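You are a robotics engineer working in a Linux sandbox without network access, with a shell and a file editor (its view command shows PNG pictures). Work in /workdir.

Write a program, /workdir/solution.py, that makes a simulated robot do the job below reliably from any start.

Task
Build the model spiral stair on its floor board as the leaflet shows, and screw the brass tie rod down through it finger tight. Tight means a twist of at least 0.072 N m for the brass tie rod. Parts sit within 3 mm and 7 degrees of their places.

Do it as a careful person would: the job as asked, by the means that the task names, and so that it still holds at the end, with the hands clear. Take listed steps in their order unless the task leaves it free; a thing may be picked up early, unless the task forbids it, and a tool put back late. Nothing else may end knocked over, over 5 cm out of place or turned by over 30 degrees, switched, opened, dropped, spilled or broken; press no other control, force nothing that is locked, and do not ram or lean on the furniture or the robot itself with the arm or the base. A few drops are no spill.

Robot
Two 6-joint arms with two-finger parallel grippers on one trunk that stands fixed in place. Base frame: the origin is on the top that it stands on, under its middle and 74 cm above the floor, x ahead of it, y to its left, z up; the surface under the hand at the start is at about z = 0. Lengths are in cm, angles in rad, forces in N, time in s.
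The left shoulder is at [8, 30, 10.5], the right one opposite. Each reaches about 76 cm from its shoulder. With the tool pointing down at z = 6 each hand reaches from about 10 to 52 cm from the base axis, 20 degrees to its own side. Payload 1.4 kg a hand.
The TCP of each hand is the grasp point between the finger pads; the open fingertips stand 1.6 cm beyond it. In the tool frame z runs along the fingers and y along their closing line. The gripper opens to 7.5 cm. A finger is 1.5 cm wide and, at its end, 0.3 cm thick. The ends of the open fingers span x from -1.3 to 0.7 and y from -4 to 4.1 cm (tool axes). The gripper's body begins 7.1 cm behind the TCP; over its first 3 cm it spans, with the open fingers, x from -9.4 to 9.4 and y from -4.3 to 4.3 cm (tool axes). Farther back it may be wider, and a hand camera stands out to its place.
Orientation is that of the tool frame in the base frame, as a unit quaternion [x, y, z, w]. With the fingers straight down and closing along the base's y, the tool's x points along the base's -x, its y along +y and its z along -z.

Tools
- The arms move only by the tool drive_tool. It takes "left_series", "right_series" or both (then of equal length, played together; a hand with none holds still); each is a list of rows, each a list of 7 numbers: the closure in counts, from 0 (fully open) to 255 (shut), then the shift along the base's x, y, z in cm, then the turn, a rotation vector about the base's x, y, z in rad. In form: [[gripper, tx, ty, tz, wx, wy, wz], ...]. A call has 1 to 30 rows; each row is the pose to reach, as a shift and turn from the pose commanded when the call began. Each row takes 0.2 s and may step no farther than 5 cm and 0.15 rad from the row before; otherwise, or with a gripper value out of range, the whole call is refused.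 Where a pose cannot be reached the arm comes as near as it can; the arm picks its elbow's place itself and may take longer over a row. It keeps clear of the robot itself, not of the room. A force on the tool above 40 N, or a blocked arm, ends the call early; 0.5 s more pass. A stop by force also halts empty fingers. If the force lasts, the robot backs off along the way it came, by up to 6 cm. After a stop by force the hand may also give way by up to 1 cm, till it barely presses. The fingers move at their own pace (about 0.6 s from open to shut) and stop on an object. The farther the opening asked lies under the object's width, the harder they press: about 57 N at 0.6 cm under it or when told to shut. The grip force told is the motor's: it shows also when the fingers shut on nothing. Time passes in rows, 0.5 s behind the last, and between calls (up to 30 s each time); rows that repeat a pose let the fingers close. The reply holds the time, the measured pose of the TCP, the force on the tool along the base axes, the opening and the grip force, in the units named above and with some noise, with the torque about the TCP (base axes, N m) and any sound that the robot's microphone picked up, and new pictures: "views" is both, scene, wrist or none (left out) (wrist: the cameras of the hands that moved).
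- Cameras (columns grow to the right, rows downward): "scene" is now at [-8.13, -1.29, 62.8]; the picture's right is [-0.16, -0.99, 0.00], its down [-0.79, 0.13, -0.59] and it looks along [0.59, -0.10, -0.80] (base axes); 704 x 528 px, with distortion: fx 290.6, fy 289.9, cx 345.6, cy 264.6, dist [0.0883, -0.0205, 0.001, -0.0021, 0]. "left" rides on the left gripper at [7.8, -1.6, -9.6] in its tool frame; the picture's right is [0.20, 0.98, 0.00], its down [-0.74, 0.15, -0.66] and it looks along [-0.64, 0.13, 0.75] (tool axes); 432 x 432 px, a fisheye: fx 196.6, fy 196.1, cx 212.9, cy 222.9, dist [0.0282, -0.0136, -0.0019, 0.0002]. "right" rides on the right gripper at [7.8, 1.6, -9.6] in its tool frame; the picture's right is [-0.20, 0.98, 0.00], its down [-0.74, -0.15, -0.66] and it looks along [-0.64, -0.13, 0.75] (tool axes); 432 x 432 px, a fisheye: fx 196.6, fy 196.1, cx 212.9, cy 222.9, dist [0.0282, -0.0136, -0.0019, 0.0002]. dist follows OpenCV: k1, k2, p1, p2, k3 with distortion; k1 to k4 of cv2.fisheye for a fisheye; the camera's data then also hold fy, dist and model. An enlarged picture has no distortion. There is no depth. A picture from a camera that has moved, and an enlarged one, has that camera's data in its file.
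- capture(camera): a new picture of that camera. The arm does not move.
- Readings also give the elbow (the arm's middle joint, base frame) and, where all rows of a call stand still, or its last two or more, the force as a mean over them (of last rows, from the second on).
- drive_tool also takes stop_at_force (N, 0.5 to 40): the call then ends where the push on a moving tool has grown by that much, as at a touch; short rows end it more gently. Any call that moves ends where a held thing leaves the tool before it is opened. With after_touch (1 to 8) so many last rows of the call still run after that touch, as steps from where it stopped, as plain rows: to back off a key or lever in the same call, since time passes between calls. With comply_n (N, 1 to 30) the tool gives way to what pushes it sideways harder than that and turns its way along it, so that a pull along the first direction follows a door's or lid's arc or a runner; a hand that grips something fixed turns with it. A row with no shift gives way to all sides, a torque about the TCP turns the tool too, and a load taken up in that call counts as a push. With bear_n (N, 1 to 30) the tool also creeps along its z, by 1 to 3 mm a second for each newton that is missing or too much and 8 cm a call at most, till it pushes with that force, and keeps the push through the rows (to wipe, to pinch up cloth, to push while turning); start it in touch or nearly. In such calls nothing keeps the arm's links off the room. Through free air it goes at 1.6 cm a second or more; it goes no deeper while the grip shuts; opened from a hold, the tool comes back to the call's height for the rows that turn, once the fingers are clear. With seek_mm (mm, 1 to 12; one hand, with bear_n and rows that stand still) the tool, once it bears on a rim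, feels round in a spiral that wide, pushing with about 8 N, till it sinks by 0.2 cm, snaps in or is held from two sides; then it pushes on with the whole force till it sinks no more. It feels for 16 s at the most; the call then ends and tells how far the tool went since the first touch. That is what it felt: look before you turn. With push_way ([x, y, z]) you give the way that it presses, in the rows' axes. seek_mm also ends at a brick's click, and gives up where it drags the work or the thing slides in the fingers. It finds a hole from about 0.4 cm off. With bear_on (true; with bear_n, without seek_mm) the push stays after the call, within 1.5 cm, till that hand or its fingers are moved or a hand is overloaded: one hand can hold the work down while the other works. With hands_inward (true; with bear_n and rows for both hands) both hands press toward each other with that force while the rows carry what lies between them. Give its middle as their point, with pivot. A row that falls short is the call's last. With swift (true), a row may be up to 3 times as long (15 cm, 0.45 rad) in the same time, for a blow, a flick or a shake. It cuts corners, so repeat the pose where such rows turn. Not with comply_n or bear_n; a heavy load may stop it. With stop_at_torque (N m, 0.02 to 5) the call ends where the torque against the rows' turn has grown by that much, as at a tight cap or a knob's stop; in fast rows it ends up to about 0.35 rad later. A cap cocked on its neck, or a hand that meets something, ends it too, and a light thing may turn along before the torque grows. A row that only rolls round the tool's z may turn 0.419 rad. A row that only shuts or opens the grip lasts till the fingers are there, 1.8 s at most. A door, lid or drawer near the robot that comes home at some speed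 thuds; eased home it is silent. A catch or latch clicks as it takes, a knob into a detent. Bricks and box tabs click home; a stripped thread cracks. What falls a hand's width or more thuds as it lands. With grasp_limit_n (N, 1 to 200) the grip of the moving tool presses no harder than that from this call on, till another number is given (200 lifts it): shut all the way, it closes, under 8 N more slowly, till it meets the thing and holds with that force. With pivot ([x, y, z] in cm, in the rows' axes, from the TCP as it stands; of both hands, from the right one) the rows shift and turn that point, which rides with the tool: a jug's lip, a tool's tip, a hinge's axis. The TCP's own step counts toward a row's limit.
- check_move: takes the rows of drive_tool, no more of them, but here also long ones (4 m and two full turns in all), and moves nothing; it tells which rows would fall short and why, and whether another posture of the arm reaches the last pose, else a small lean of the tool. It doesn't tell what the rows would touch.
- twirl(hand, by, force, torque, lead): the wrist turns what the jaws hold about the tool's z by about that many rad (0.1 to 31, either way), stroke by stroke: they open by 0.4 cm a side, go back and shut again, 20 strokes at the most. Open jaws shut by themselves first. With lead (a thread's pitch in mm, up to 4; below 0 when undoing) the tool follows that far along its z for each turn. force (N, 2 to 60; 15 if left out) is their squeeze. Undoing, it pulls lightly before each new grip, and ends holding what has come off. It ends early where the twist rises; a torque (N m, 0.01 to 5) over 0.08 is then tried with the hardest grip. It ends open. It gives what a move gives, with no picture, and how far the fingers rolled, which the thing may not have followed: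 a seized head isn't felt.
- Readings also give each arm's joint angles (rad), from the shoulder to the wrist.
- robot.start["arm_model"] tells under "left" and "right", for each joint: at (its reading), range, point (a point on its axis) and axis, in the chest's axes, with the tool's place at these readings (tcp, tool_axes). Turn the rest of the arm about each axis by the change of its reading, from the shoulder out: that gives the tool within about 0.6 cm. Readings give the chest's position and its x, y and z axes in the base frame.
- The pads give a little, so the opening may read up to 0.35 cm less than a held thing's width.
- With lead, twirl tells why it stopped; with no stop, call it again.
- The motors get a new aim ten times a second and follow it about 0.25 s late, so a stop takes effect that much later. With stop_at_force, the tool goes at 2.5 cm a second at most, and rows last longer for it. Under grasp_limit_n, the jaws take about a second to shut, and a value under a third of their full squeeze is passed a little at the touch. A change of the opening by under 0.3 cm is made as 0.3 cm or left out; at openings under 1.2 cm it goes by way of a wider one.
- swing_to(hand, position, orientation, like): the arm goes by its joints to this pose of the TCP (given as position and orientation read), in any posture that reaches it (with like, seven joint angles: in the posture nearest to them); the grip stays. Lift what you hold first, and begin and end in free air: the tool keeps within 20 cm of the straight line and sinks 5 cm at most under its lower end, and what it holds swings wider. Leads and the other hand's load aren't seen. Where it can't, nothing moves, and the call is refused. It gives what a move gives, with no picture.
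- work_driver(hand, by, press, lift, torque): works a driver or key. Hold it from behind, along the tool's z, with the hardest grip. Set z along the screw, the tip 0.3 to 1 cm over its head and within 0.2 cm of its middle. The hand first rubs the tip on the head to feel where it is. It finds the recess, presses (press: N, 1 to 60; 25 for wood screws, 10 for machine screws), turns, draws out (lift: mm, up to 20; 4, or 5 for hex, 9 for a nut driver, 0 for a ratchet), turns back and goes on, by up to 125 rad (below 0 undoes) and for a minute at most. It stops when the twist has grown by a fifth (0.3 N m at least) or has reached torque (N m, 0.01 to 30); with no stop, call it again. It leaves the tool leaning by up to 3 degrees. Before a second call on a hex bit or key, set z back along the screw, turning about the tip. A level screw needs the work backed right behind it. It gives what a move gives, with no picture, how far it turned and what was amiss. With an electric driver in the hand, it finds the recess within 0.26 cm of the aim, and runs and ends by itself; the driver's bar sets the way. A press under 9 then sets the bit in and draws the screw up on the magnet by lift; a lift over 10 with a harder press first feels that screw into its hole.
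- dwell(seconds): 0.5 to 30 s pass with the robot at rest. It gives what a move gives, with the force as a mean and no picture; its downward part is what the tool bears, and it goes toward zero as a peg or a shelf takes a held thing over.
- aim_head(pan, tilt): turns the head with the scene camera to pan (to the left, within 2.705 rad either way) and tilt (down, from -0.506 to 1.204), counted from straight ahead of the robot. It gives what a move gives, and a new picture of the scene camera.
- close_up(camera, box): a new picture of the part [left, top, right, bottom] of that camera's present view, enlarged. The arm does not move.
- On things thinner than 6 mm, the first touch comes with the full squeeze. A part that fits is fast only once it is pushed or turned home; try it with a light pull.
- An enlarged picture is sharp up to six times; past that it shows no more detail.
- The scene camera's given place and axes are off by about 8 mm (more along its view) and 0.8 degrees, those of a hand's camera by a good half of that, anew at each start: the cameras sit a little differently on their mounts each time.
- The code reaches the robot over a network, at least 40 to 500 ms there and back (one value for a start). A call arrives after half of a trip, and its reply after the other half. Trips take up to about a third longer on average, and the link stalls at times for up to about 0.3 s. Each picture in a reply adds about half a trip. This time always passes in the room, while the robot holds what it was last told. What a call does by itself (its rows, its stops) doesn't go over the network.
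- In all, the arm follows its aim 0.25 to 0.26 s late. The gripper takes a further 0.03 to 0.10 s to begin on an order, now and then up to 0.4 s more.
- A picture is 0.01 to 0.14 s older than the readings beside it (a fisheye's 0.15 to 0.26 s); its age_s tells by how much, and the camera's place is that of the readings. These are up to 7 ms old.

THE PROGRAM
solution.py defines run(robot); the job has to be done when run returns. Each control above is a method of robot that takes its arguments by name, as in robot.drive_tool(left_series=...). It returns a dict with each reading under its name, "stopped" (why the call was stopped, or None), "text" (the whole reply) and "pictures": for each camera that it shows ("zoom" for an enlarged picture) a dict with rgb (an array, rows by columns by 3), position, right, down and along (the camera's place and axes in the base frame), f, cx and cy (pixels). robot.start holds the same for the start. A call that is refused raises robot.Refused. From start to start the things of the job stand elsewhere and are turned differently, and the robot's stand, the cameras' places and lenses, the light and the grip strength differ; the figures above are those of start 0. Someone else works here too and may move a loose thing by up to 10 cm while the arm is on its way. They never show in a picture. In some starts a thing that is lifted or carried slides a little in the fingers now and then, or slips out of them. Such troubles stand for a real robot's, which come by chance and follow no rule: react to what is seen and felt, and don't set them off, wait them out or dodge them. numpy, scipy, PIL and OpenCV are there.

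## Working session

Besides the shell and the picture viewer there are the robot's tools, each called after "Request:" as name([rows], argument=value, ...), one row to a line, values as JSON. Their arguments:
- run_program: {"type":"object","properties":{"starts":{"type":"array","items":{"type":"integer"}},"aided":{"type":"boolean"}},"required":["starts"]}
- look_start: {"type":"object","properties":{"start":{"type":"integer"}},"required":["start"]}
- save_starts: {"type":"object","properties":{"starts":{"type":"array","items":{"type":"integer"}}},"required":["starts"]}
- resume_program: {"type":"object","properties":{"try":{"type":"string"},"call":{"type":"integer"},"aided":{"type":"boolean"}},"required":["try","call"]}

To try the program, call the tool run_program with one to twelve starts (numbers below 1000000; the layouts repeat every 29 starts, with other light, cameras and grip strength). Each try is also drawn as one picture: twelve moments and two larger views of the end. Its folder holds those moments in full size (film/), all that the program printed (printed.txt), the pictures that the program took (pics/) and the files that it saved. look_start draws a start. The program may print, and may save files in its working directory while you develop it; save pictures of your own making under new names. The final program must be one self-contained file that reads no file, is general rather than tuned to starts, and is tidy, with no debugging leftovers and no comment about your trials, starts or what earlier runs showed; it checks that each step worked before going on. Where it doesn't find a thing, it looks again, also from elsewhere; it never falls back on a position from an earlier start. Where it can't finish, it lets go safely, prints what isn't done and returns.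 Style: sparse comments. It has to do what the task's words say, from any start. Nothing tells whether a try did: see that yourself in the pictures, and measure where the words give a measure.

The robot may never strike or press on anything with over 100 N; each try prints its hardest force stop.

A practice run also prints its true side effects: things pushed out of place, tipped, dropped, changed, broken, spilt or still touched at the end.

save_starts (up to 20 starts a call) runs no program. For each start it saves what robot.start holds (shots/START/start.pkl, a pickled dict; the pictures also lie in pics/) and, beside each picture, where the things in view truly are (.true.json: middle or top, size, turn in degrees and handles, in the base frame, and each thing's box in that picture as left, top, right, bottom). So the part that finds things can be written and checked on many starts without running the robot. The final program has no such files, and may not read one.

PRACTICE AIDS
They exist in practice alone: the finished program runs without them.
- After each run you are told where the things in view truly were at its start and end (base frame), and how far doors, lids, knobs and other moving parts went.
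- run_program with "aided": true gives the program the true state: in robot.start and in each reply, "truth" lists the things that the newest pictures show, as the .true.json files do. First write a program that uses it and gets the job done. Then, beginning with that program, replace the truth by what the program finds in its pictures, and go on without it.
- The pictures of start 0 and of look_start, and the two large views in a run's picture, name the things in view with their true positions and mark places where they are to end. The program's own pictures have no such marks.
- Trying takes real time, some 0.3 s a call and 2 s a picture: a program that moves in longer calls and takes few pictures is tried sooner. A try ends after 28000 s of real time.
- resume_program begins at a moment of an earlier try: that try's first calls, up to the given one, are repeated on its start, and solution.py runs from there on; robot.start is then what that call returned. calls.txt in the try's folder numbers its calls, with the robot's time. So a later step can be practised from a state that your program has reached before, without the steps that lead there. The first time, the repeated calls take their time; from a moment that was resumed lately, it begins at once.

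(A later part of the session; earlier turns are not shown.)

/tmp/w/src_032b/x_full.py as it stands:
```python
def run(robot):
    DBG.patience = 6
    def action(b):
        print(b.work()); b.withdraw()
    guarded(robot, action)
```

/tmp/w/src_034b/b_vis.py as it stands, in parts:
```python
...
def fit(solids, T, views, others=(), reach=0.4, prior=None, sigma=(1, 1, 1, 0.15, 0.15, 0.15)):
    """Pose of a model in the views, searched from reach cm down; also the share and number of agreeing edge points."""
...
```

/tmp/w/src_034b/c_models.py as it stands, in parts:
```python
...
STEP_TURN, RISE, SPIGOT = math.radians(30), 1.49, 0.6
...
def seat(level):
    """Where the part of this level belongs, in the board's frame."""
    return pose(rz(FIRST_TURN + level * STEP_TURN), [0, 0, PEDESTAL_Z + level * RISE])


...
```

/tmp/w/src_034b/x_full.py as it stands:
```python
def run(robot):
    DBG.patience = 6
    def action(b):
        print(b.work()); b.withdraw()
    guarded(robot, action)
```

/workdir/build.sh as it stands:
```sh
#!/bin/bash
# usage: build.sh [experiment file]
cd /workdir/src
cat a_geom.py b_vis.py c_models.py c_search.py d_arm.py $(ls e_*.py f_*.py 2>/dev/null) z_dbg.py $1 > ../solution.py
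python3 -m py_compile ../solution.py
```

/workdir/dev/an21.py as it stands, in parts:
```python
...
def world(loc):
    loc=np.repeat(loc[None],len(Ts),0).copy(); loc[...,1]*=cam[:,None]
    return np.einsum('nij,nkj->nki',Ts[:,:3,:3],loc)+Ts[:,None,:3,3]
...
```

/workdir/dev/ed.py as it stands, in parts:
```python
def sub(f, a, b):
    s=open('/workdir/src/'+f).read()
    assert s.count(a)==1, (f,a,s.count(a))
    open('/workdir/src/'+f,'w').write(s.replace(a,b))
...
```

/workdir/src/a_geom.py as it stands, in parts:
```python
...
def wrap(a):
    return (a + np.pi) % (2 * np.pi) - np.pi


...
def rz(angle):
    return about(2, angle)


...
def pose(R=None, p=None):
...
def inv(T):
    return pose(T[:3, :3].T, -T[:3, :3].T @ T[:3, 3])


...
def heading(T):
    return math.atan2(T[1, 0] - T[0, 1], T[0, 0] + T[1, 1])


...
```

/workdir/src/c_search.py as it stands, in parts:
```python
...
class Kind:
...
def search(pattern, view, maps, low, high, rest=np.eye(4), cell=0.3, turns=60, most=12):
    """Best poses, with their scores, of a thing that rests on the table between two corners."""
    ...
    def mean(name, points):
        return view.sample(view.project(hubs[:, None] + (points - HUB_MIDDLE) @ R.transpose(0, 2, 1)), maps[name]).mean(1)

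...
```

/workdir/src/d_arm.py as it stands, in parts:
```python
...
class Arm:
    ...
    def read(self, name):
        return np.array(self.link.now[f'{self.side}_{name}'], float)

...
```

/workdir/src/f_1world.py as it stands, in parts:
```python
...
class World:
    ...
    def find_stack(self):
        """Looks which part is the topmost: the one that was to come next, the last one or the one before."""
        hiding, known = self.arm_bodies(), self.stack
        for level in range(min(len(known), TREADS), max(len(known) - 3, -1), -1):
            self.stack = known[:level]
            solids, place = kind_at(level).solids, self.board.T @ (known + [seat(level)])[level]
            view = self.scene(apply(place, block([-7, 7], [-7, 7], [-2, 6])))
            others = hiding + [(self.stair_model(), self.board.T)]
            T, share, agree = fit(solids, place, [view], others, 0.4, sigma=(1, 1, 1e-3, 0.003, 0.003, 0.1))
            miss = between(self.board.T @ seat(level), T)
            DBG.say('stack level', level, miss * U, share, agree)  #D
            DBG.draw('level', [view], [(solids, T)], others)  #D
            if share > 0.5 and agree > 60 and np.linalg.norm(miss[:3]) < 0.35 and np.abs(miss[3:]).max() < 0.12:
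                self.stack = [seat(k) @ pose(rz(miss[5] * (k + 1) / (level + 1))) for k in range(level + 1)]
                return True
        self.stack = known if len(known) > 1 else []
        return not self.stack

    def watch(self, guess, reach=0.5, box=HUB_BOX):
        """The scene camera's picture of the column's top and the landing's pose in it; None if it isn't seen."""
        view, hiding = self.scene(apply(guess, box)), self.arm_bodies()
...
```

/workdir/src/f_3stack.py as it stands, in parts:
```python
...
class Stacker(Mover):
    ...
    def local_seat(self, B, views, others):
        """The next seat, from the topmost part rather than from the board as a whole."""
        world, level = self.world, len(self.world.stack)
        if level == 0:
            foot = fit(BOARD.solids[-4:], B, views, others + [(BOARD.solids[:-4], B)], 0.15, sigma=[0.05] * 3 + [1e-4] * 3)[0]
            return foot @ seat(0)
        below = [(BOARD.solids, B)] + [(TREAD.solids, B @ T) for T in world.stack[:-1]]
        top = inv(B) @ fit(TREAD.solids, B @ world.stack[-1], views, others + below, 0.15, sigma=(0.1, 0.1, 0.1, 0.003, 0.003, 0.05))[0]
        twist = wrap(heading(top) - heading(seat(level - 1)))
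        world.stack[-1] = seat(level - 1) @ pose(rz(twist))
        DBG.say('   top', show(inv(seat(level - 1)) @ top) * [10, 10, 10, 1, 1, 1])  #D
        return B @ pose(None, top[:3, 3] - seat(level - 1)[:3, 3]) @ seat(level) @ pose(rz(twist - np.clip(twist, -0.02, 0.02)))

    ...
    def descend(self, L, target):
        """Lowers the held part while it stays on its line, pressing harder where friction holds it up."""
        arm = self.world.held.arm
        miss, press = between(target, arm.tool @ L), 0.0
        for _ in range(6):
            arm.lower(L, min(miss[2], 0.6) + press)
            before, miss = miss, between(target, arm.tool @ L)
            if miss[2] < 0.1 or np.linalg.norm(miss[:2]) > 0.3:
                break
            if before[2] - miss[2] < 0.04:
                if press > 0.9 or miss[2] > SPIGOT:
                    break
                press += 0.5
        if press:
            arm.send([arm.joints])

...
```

```bash
cd /workdir && awk '/^\[356 /{f=1} /^\[577 /{f=0} f' runs/036_start12/log.txt | grep "  top" | awk '{printf "%s ", $0; if (NR%2==0) print ""}' | cut -c1-200; python3 - <<'EOF'
import glob,re,numpy as np
# twist estimates of the top part by level
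import collections
d=collections.defaultdict(list)
for f in sorted(glob.glob('/workdir/runs/03[2-6]*/log.txt')):
    level=0; cur=[]
    for l in open(f):
        m=re.search(r'   top \[(.*)\]',l)
        if m: cur.append([float(x) for x in m.group(1).split()])
        m=re.search(r'SEATED (\d+) (\S+)',l)
        if m:
            k=int(m.group(1))
            if cur: d[k].append((f[14:26],len(cur),cur[0][3],max(cur,key=lambda c:abs(c[3]))[3],float(m.group(2))))
            cur=[]
for k in sorted(d):
    a=np.array([x[1:] for x in d[k]])
    print(k,len(a),'sights',a[:,0].mean().round(1),a[:,0].max(),'first twist rms',a[:,1].std().round(2),'max',np.abs(a[:,2]).max(),'seated rms',a[:,3].std().round(2),np.abs(a[:,3]).max(), [x for x in d[k] if abs(x[3])>2.2])
EOF
```

```text
[356 573s]    top [-0.08 -0.07 -0.09  1.44  0.12 -0.09] [374 603s]    top [-0.35 -0.02  0.07  1.42  0.5  -0.35] 
[381 614s]    top [-0.26  0.56  0.42  2.2   0.3  -0.21] [384 618s]    top [-0.2  -0.01  0.29  2.9   0.29 -0.19] 
[391 629s]    top [-0.18  0.04  0.4   3.45  0.24 -0.15] [398 639s]    top [-0.11 -0.12  0.32  3.82  0.18 -0.11] 
[405 650s]    top [-0.14 -0.25  0.31  3.73  0.03  0.02] [409 655s]    top [-0.12 -0.07 -0.09  4.07  0.16 -0.1 ] 
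[416 666s]    top [-0.09 -0.16  0.33  4.23  0.11 -0.04] [423 676s]    top [-0.05 -0.38  0.61  4.64  0.2  -0.11] 
[427 682s]    top [-0.16 -0.34  0.03  4.54  0.02  0.03] [433 690s]    top [ 0.04  0.02 -0.05  4.58  0.02 -0.01] 
[437 696s]    top [-0.01 -0.41  0.27  4.66  0.09 -0.03] [443 705s]    top [-0.1   0.05 -0.17  4.84  0.07 -0.04] 
[452 719s]    top [-0.36  0.12 -0.17  5.84  0.42 -0.25] [456 725s]    top [-0.19  0.24  0.01  6.52  0.3  -0.17] 
[461 732s]    top [-0.26 -0.26 -0.28  7.24  0.31 -0.17] [466 739s]    top [-0.43 -0.22  0.17  8.42  0.49 -0.27] 
[473 749s]    top [-0.31 -0.46  0.18  8.91  0.22 -0.12] [477 754s]    top [-0.55 -0.32  0.07 10.38  0.63 -0.32] 
[480 758s]    top [-0.42 -0.54  0.17 11.24  0.38 -0.2 ] [486 767s]    top [-0.2  -0.26 -0.05 11.38  0.1  -0.04] 
[492 776s]    top [-1.17 -0.51  0.05 11.29 -0.02  0.02] [497 783s]    top [-0.91 -0.35  0.15 11.53  0.11 -0.05] 
[503 792s]    top [-1.37 -0.67 -0.4  11.06 -0.21  0.11] [552 873s]    top [-0.54  0.14 -0.17  1.42  0.56 -0.39] 
[557 881s]    top [-0.12 -0.13 -0.11  1.9   0.21 -0.15] [564 891s]    top [-0.25 -0.35  0.25  2.57  0.3  -0.19] 
[569 898s]    top [-0.15 -0.46 -0.18  2.51  0.04  0.01] [573 904s]    top [-0.21 -0.31  0.3   3.02  0.22 -0.13] 
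[576 907s]    top [-0.23 -0.63  0.42  3.65  0.26 -0.15] 
1 19 sights 4.8 8.0 first twist rms 0.35 max 0.97 seated rms 0.24 0.661 []
2 19 sights 4.6 6.0 first twist rms 0.28 max 1.09 seated rms 0.33 0.763 []
3 19 sights 4.6 6.0 first twist rms 0.34 max 1.27 seated rms 0.44 1.169 []
4 19 sights 4.5 6.0 first twist rms 0.36 max 1.04 seated rms 0.24 0.757 []
5 18 sights 4.5 5.0 first twist rms 0.32 max 1.18 seated rms 0.3 0.755 []
6 18 sights 4.8 6.0 first twist rms 0.29 max 1.23 seated rms 0.5 1.611 []
7 19 sights 4.6 6.0 first twist rms 0.55 max 2.32 seated rms 0.54 1.359 [('036_start45/', 5, -1.82, -2.32, -0.95)]
8 17 sights 4.9 7.0 first twist rms 0.58 max 1.44 seated rms 0.69 2.642 []
9 16 sights 6.9 30.0 first twist rms 0.98 max 11.53 seated rms 0.45 1.353 [('032_start12/', 5, 1.52, 3.07, 0.944), ('032_start13/', 10, 3.01, 3.11, 0.393), ('034_start12/', 5, 1.5, 4.27, 0.086), ('036_start12/', 30, 1.42, 11.53, 1.353), ('036_start41/', 4, 1.11, 2.59, 0.366)]
```

```bash
cd /workdir/runs/036_start12 && python3 -c "
import cv2,numpy as np
a=[cv2.imread(f) for f in ('d0374_sight.jpg','d0381_sight.jpg')]
cv2.imwrite('/tmp/w/m.png',np.vstack(a))"
```

```text
(no output)
```

View /tmp/w/m.png

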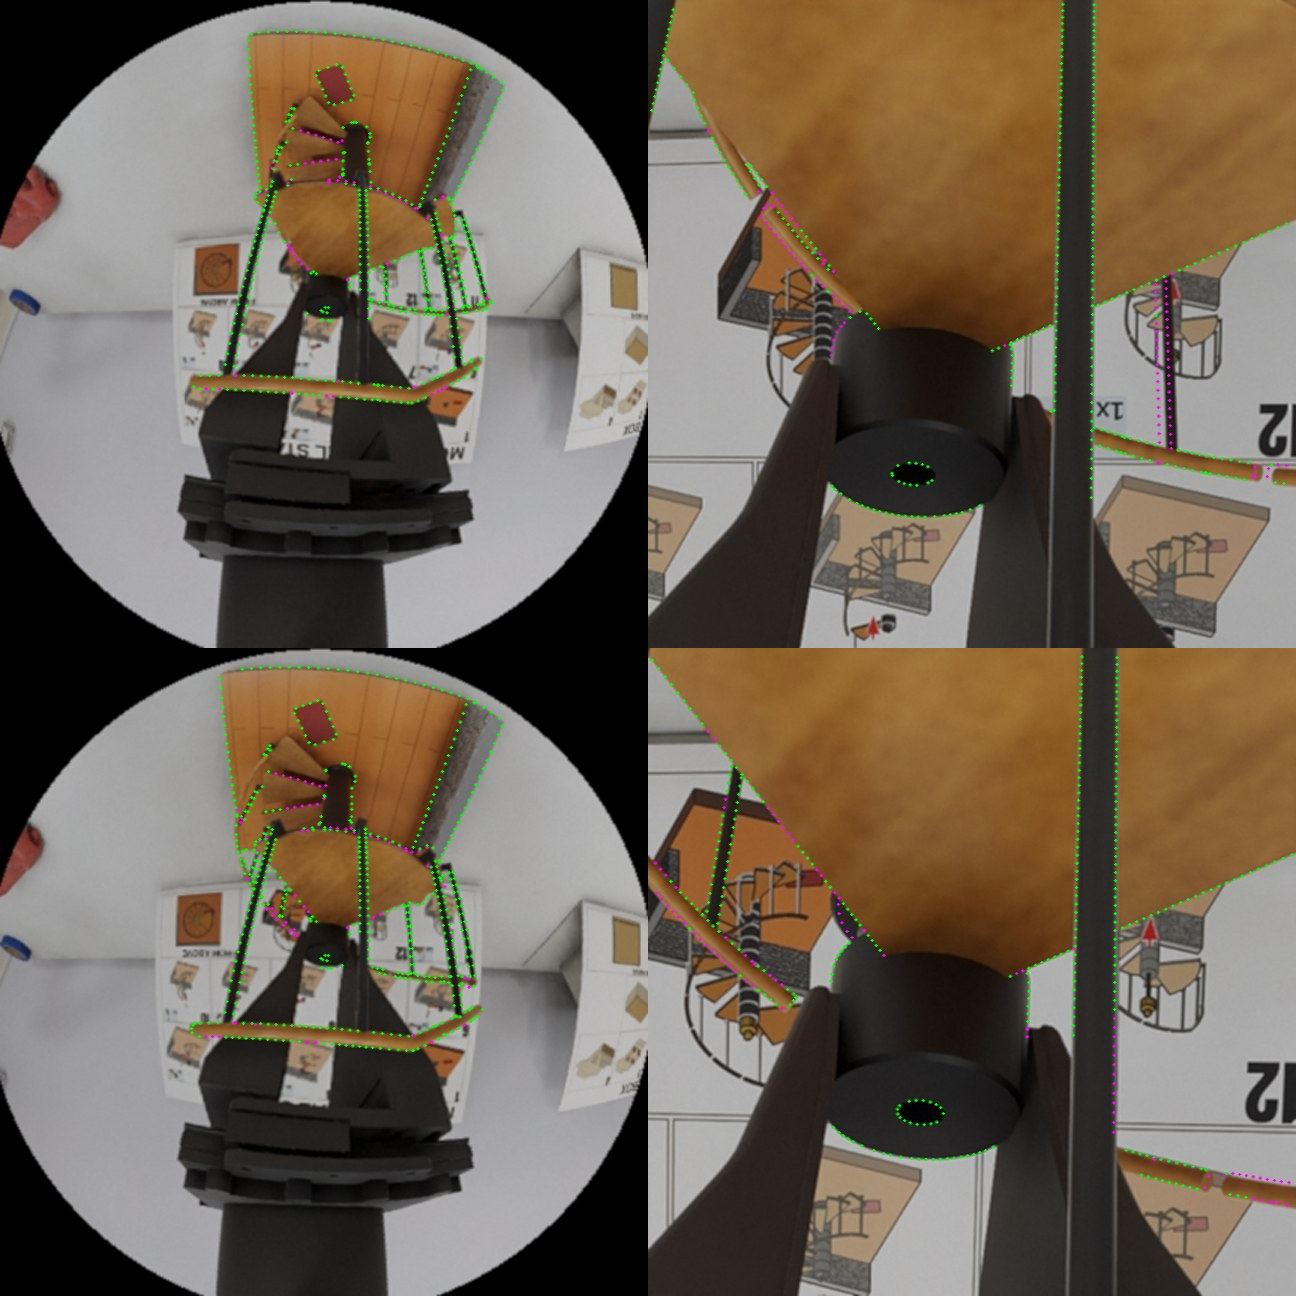

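```bash
cd /workdir && python3 - <<'EOF'
import glob,re,numpy as np
n=0;ok=0
for f in sorted(glob.glob('/workdir/runs/03[0-6]*/log.txt')):
    cur=[]
    for l in open(f):
        m=re.search(r'lower (\S+) ',l)
        if m: cur.append(float(m.group(1)))
        if 'rod' in l or 'bed' in l: cur=[]
        m=re.search(r'part in seat \[(.*?)\]',l)
        if m:
            v=[float(x) for x in m.group(1).split()]
            if cur and cur[0]>0:
                n+=1; ok+=v[2]<2.2
                if v[2]>2.2 or len(cur)>3 or max(cur)>0.61: print(f[14:26],l[:12],cur,v)
            cur=[]
print(n,ok)
EOF
```

```text
032_start12/ [103 166s] s [0.6, 0.189, 0.144, 0.657] [0.14, -0.14, 0.21, -0.02, 0.21, 0.9]
032_start12/ [210 333s] s [0.6, 0.143, 0.635] [-0.22, -0.23, 0.11, -0.02, 0.41, -0.22]
032_start13/ [376 497s] s [0.6, 0.474, 0.959] [-0.25, -0.37, 0.1, 2.73, 0.43, -0.19]
032_start13/ [464 622s] s [0.6, 0.188, 0.681] [0.22, 0.82, 0.87, 0.12, 0.42, 0.07]
032_start14/ [69 87s] sig [0.6, 0.6, 0.446, 0.394, 0.894, 0.852] [0.29, -0.3, 4.36, 0.02, -0.55, 0.6]
032_start14/ [90 110s] si [0.6, 0.487, 0.413, 0.894] [0.65, -0.34, -0.05, 0.26, 0.17, 0.06]
032_start14/ [162 208s] s [0.6, 0.331, 0.793] [-0.4, 0.09, -0.03, -0.02, 0.46, 0.76]
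032_start14/ [272 355s] s [0.6, 0.229, 0.168, 0.651] [-0.3, 0.42, -0.08, 0.08, 0.32, 0.12]
032_start14/ [309 406s] s [0.6, 0.379, 0.841] [1.51, 0.33, -0.57, 0.33, 0.94, -0.6]
032_start15/ [225 249s] s [0.6, 0.337, 0.112, 0.618] [0.23, 0.3, -0.13, -0.76, -0.69, 0.42]
032_start15/ [316 370s] s [0.6, 0.196, 0.663] [0.09, 0.1, -0.04, -0.05, 0.54, 1.01]
032_start16/ [161 190s] s [0.6, 0.232, 0.182, 0.102] [0.47, 0.1, 0.23, -0.2, -1.58, 0.27]
032_start17/ [81 86s] sig [0.6, 0.503, 0.456, 0.956] [0.09, -0.2, -0.14, -0.01, -0.78, 0.92]
032_start18/ [210 295s] s [0.6, 0.188, 0.654] [-0.28, -0.14, 0.37, 0.22, 0.16, 0.94]
032_start37/ [64 72s] sig [0.6, 0.338, 0.805] [-0.08, -0.19, -0.16, 0.11, -0.65, 1.54]
032_start37/ [107 124s] s [0.6, 0.266, 0.732] [0.14, -0.13, -0.09, -0.19, -0.12, 0.73]
032_start66/ [81 98s] sig [0.6, 0.415, 0.293, 0.782] [-0.11, -0.07, -0.19, -0.12, -1.04, 1.37]
032_start66/ [119 147s] s [0.6, 0.322, 0.789] [-0.18, -0.05, -0.45, -0.37, -0.39, 0.43]
032_start66/ [381 503s] s [0.6, 0.289, 0.753] [-0.19, -0.19, 0.29, 0.05, 0.84, 0.01]
034_start12/ [70 114s] si [0.6, 0.227, 0.701] [0.26, -0.1, -0.09, 0.58, -0.1, 0.69]
034_start12/ [180 295s] s [0.6, 0.243, 0.187, 0.12, 0.612] [-0.23, -0.03, 0.03, -0.14, 0.5, 0.06]
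034_start12/ [244 395s] s [0.6, 0.201, 0.662] [-0.08, 0.07, 0.62, 0.13, 0.76, -0.24]
034_start15/ [220 282s] s [0.6, 0.456, 0.948] [0.76, 0.1, 0.29, 0.19, 0.54, 0.03]
036_start12/ [64 103s] si [0.6, 0.41, 0.109, 0.601] [-0.01, -0.16, -0.21, 0.17, -0.14, 0.49]
036_start12/ [206 331s] s [0.6, 0.313, 0.15, 0.106] [-0.19, 0.26, 0.21, -0.4, 1.23, -0.32]
036_start12/ [409 655s] s [0.6, 0.562] [-0.25, -1.74, 6.92, -0.82, 2.39, 0.64]
036_start12/ [433 690s] s [0.6, 0.582, 1.054] [-7.37, -3.89, 7.14, 0.58, 1.28, 0.68]
036_start12/ [443 705s] s [0.6, 0.589, 1.057] [-7.93, -4.61, 7.71, -0.51, 0.77, 0.2]
036_start12/ [456 725s] s [0.6, 0.6] [-0.17, 0.28, 6.77, -2.43, 1.18, 1.17]
036_start12/ [486 767s] s [0.6, 0.562, 1.053] [1.26, 0.81, 6.81, -1.46, 2.69, 0.51]
036_start12/ [503 792s] s [0.6, 0.571, 1.056] [-1.7, -0.59, 6.91, 0.98, 2.45, 0.98]
036_start36/ [174 260s] s [0.527, 0.477, 0.968] [-0.1, -0.13, 0.24, -0.96, -0.16, 2.44]
036_start41/ [99 129s] si [0.6, 0.198, 0.676] [0.58, -0.34, 0.26, -0.24, -0.05, 0.5]
036_start43/ [258 353s] s [0.6, 0.577, 0.292, 0.792] [0.07, -0.2, 0.25, 0.35, 0.42, 0.17]
036_start45/ [406 567s] s [0.6, 0.564] [2.54, -3.88, 6.37, 0.7, -1.5, 2.48]
036_start46/ [131 179s] s [0.6, 0.6, 0.6, 0.424, 0.379, 0.87] [0.13, -0.37, 0.19, -0.24, 0.06, 0.11]
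036_start46/ [374 496s] s [0.6, 0.232, 0.176, 0.667] [0.31, -0.4, 0.07, 0.38, 0.3, -0.29]
036_start46/ [445 601s] s [0.6, 0.176, 0.664] [0.63, -0.09, 0.13, 0.39, 1.0, -0.79]
192 184
```

```bash
cd /workdir && cat > /tmp/w/ed5.py <<'EOF'
exec(open('/workdir/dev/ed.py').read())
f='f_3stack.py'
sub(f, "if press > 0.9 or miss[2] > SPIGOT:", "if press > 0.9 or miss[2] > SPIGOT - 0.09:")
sub(f, """        twist = wrap(heading(top) - heading(seat(level - 1)))
        world.stack[-1] = seat(level - 1) @ pose(rz(twist))
""", """        twist = heading(inv(seat(level - 1)) @ world.stack[-1]) + np.clip(heading(inv(world.stack[-1]) @ top), -0.015, 0.015)
""")
f='f_1world.py'
sub(f, """            T, share, agree = fit(solids, place, [view], others, 0.4, sigma=(1, 1, 1e-3, 0.003, 0.003, 0.1))
""", """            T, share, agree = max((fit(solids, place @ pose(rz(twist)), [view], others, 0.4, sigma=(1, 1, 1e-3, 0.003, 0.003, 0.1))
                                   for twist in (0, -0.06, 0.06)), key=lambda f: f[1])
""")
sub(f, """                return True
        self.stack = known if len(known) > 1 else []
""", """                return True
            if level < len(known) and share > 0.4:
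                self.stack = known
                return False
        self.stack = known if len(known) > 1 else []
""")
EOF
python3 /tmp/w/ed5.py; grep -h "stack level" runs/03[0-6]*/log.txt | awk '{print $5, $(NF-1), $NF}' | sort -k2 -n | awk '{printf "%s:%s/%s ", $1,$2,$3}'; grep -n "SETBACK\|BARRED" runs/036*/log.txt | cut -c1-170
```

```text
0:0.045/9 0:0.049/10 0:0.054/11 0:0.059/16 0:0.06/12 0:0.06/13 0:0.069/14 0:0.076/21 2:0.076/14 8:0.085/29 2:0.086/16 0:0.09/25 2:0.092/17 0:0.093/25 7:0.098/34 0:0.099/21 8:0.1/34 8:0.101/35 0:0.107/27 7:0.107/37 2:0.116/22 7:0.116/41 7:0.116/41 0:0.117/24 0:0.117/31 7:0.12/42 0:0.122/33 0:0.124/26 2:0.124/24 0:0.125/26 0:0.126/26 0:0.126/26 2:0.126/24 0:0.131/28 2:0.132/25 0:0.135/34 4:0.144/40 0:0.153/33 5:0.154/47 0:0.157/32 3:0.16/26 6:0.171/63 1:0.226/44 9:0.296/137 8:0.303/80 2:0.348/62 8:0.459/134 8:0.548/142 8:0.571/150 8:0.581/157 8:0.583/155 4:0.678/198 3:0.723/125 7:0.758/231 1:0.782/191 1:0.782/191 1:0.784/189 1:0.809/195 9:0.864/481 1:0.882/205 1:0.895/209 1:0.898/209 9:0.898/510 9:0.909/518 6:0.911/337 9:0.918/521 6:0.919/338 6:0.919/338 6:0.923/335 6:0.923/335 7:0.924/320 7:0.924/328 9:0.924/522 9:0.924/551 9:0.929/552 9:0.929/556 9:0.931/556 7:0.932/324 9:0.933/558 5:0.94/314 9:0.941/531 9:0.949/516 9:0.952/517 9:0.954/518 9:0.954/519 0:0.966/207 8:0.983/295 runs/036_start12/log.txt:625:[504 795s] SETBACK the landing will not go onto its seat mate:1997 < place:2020 < advance:2468 < proceed:2489 < work:2509
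runs/036_start12/log.txt:648:[522 828s] SETBACK no tread is to be seen choose:1787 < step:2059 < advance:2458 < proceed:2489 < work:2509
runs/036_start36/log.txt:129:[85 124s] SETBACK stopped in row 6 (right hand): the held thing left the tool; the commanded pose is now the measured one send:857 < follow:8
runs/036_start45/log.txt:320:[269 364s] BARRED check:882 < go:1608 < move:1619 < pick:1847 < step:2061 < advance:2458 < proceed:2489
runs/036_start45/log.txt:326:[270 364s] BARRED check:882 < go:1608 < move:1619 < pick:1847 < step:2061 < advance:2458 < proceed:2489
runs/036_start45/log.txt:332:[271 364s] BARRED check:882 < go:1608 < move:1619 < pick:1847 < step:2061 < advance:2458 < proceed:2489
runs/036_start45/log.txt:338:[272 364s] BARRED check:882 < go:1608 < move:1619 < pick:1847 < step:2061 < advance:2458 < proceed:2489
runs/036_start45/log.txt:344:[273 364s] BARRED check:882 < go:1608 < move:1619 < pick:1847 < step:2061 < advance:2458 < proceed:2489
```

```bash
cd /workdir && grep -B3 -A3 "stack level 8.* 0\.5[4-8]" runs/03[0-6]*/log.txt | grep -v "detect\|route" | cut -c1-190 | head -40
```

```text
runs/032_start12/log.txt-[403 655s] floor board [37.96 24.75 -0.18 81.83  0.85 -0.43] 1.698
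runs/032_start12/log.txt-[404 655s] stack level 9 [ 3.17 -1.19  0.    0.16  0.44  0.86] 0.918 521
runs/032_start12/log.txt:[405 655s] stack level 8 [ 2.01 -1.51  0.    0.06  0.04 -0.7 ] 0.548 142
runs/032_start12/log.txt-[406 660s] SETBACK the stair is not to be seen as it should stand survey:1537 < work:2300
runs/032_start12/log.txt-[406 660s] STATE 0406
runs/032_start12/log.txt-[408 660s] floor board [38.04 24.71 -0.12 81.79  0.91 -0.35] 1.75
runs/032_start12/log.txt-[409 660s] stack level 9 [ 3.39 -1.04  0.    0.06  0.44  0.91] 0.924 522
runs/032_start12/log.txt:[410 660s] stack level 8 [ 1.52 -1.65  0.    0.11  0.08 -1.38] 0.581 157
runs/032_start12/log.txt-[411 665s] SETBACK the stair is not to be seen as it should stand survey:1537 < work:2300
runs/032_start12/log.txt-[411 665s] STATE 0411
--
runs/032_start12/log.txt-[418 670s] floor board [37.96 24.65 -0.19 81.8   0.87 -0.34] 1.703
runs/032_start12/log.txt-[419 670s] stack level 9 [ 3.34 -0.93  0.    0.07  0.41  0.9 ] 0.909 518
runs/032_start12/log.txt:[420 670s] stack level 8 [ 2.07 -1.34  0.    0.06  0.06 -0.51] 0.583 155
runs/032_start12/log.txt-[421 676s] SETBACK the stair is not to be seen as it should stand survey:1537 < work:2300
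runs/032_start12/log.txt-[421 676s] STATE 0421
runs/032_start12/log.txt-[423 676s] floor board [38.   24.76 -0.   81.83  0.86 -0.43] 1.705
runs/032_start12/log.txt-[424 676s] stack level 9 [ 3.21 -1.21  0.    0.16  0.43  0.86] 0.898 510
runs/032_start12/log.txt:[425 676s] stack level 8 [ 1.87 -1.62  0.    0.11  0.1  -0.85] 0.571 150
runs/032_start12/log.txt-[426 681s] SETBACK the stair is not to be seen as it should stand survey:1537 < work:2300
runs/032_start12/log.txt-[426 681s] STATE 0426
runs/032_start12/log.txt-[426 681s] Traceback (most recent call last):
```

```bash
cd /workdir && sed -i 's/np.linalg.norm(miss\[:3\]) < 0.35 and np.abs(miss\[3:\]).max() < 0.12/np.linalg.norm(miss[:3]) < 0.45 and np.abs(miss[3:]).max() < 0.12/' src/f_1world.py && sed -i 's/DBG.patience = 6/DBG.patience = 9/' src/x_full.py && ./build.sh x_full.py && python3 dev/undef.py solution.py | grep -v "unused local"; cp -r src /tmp/w/src_037
```

```text
unused globals ['Resumed', 'load_state', 'os', 'run', 'standing_grasps']
unused methods []
```

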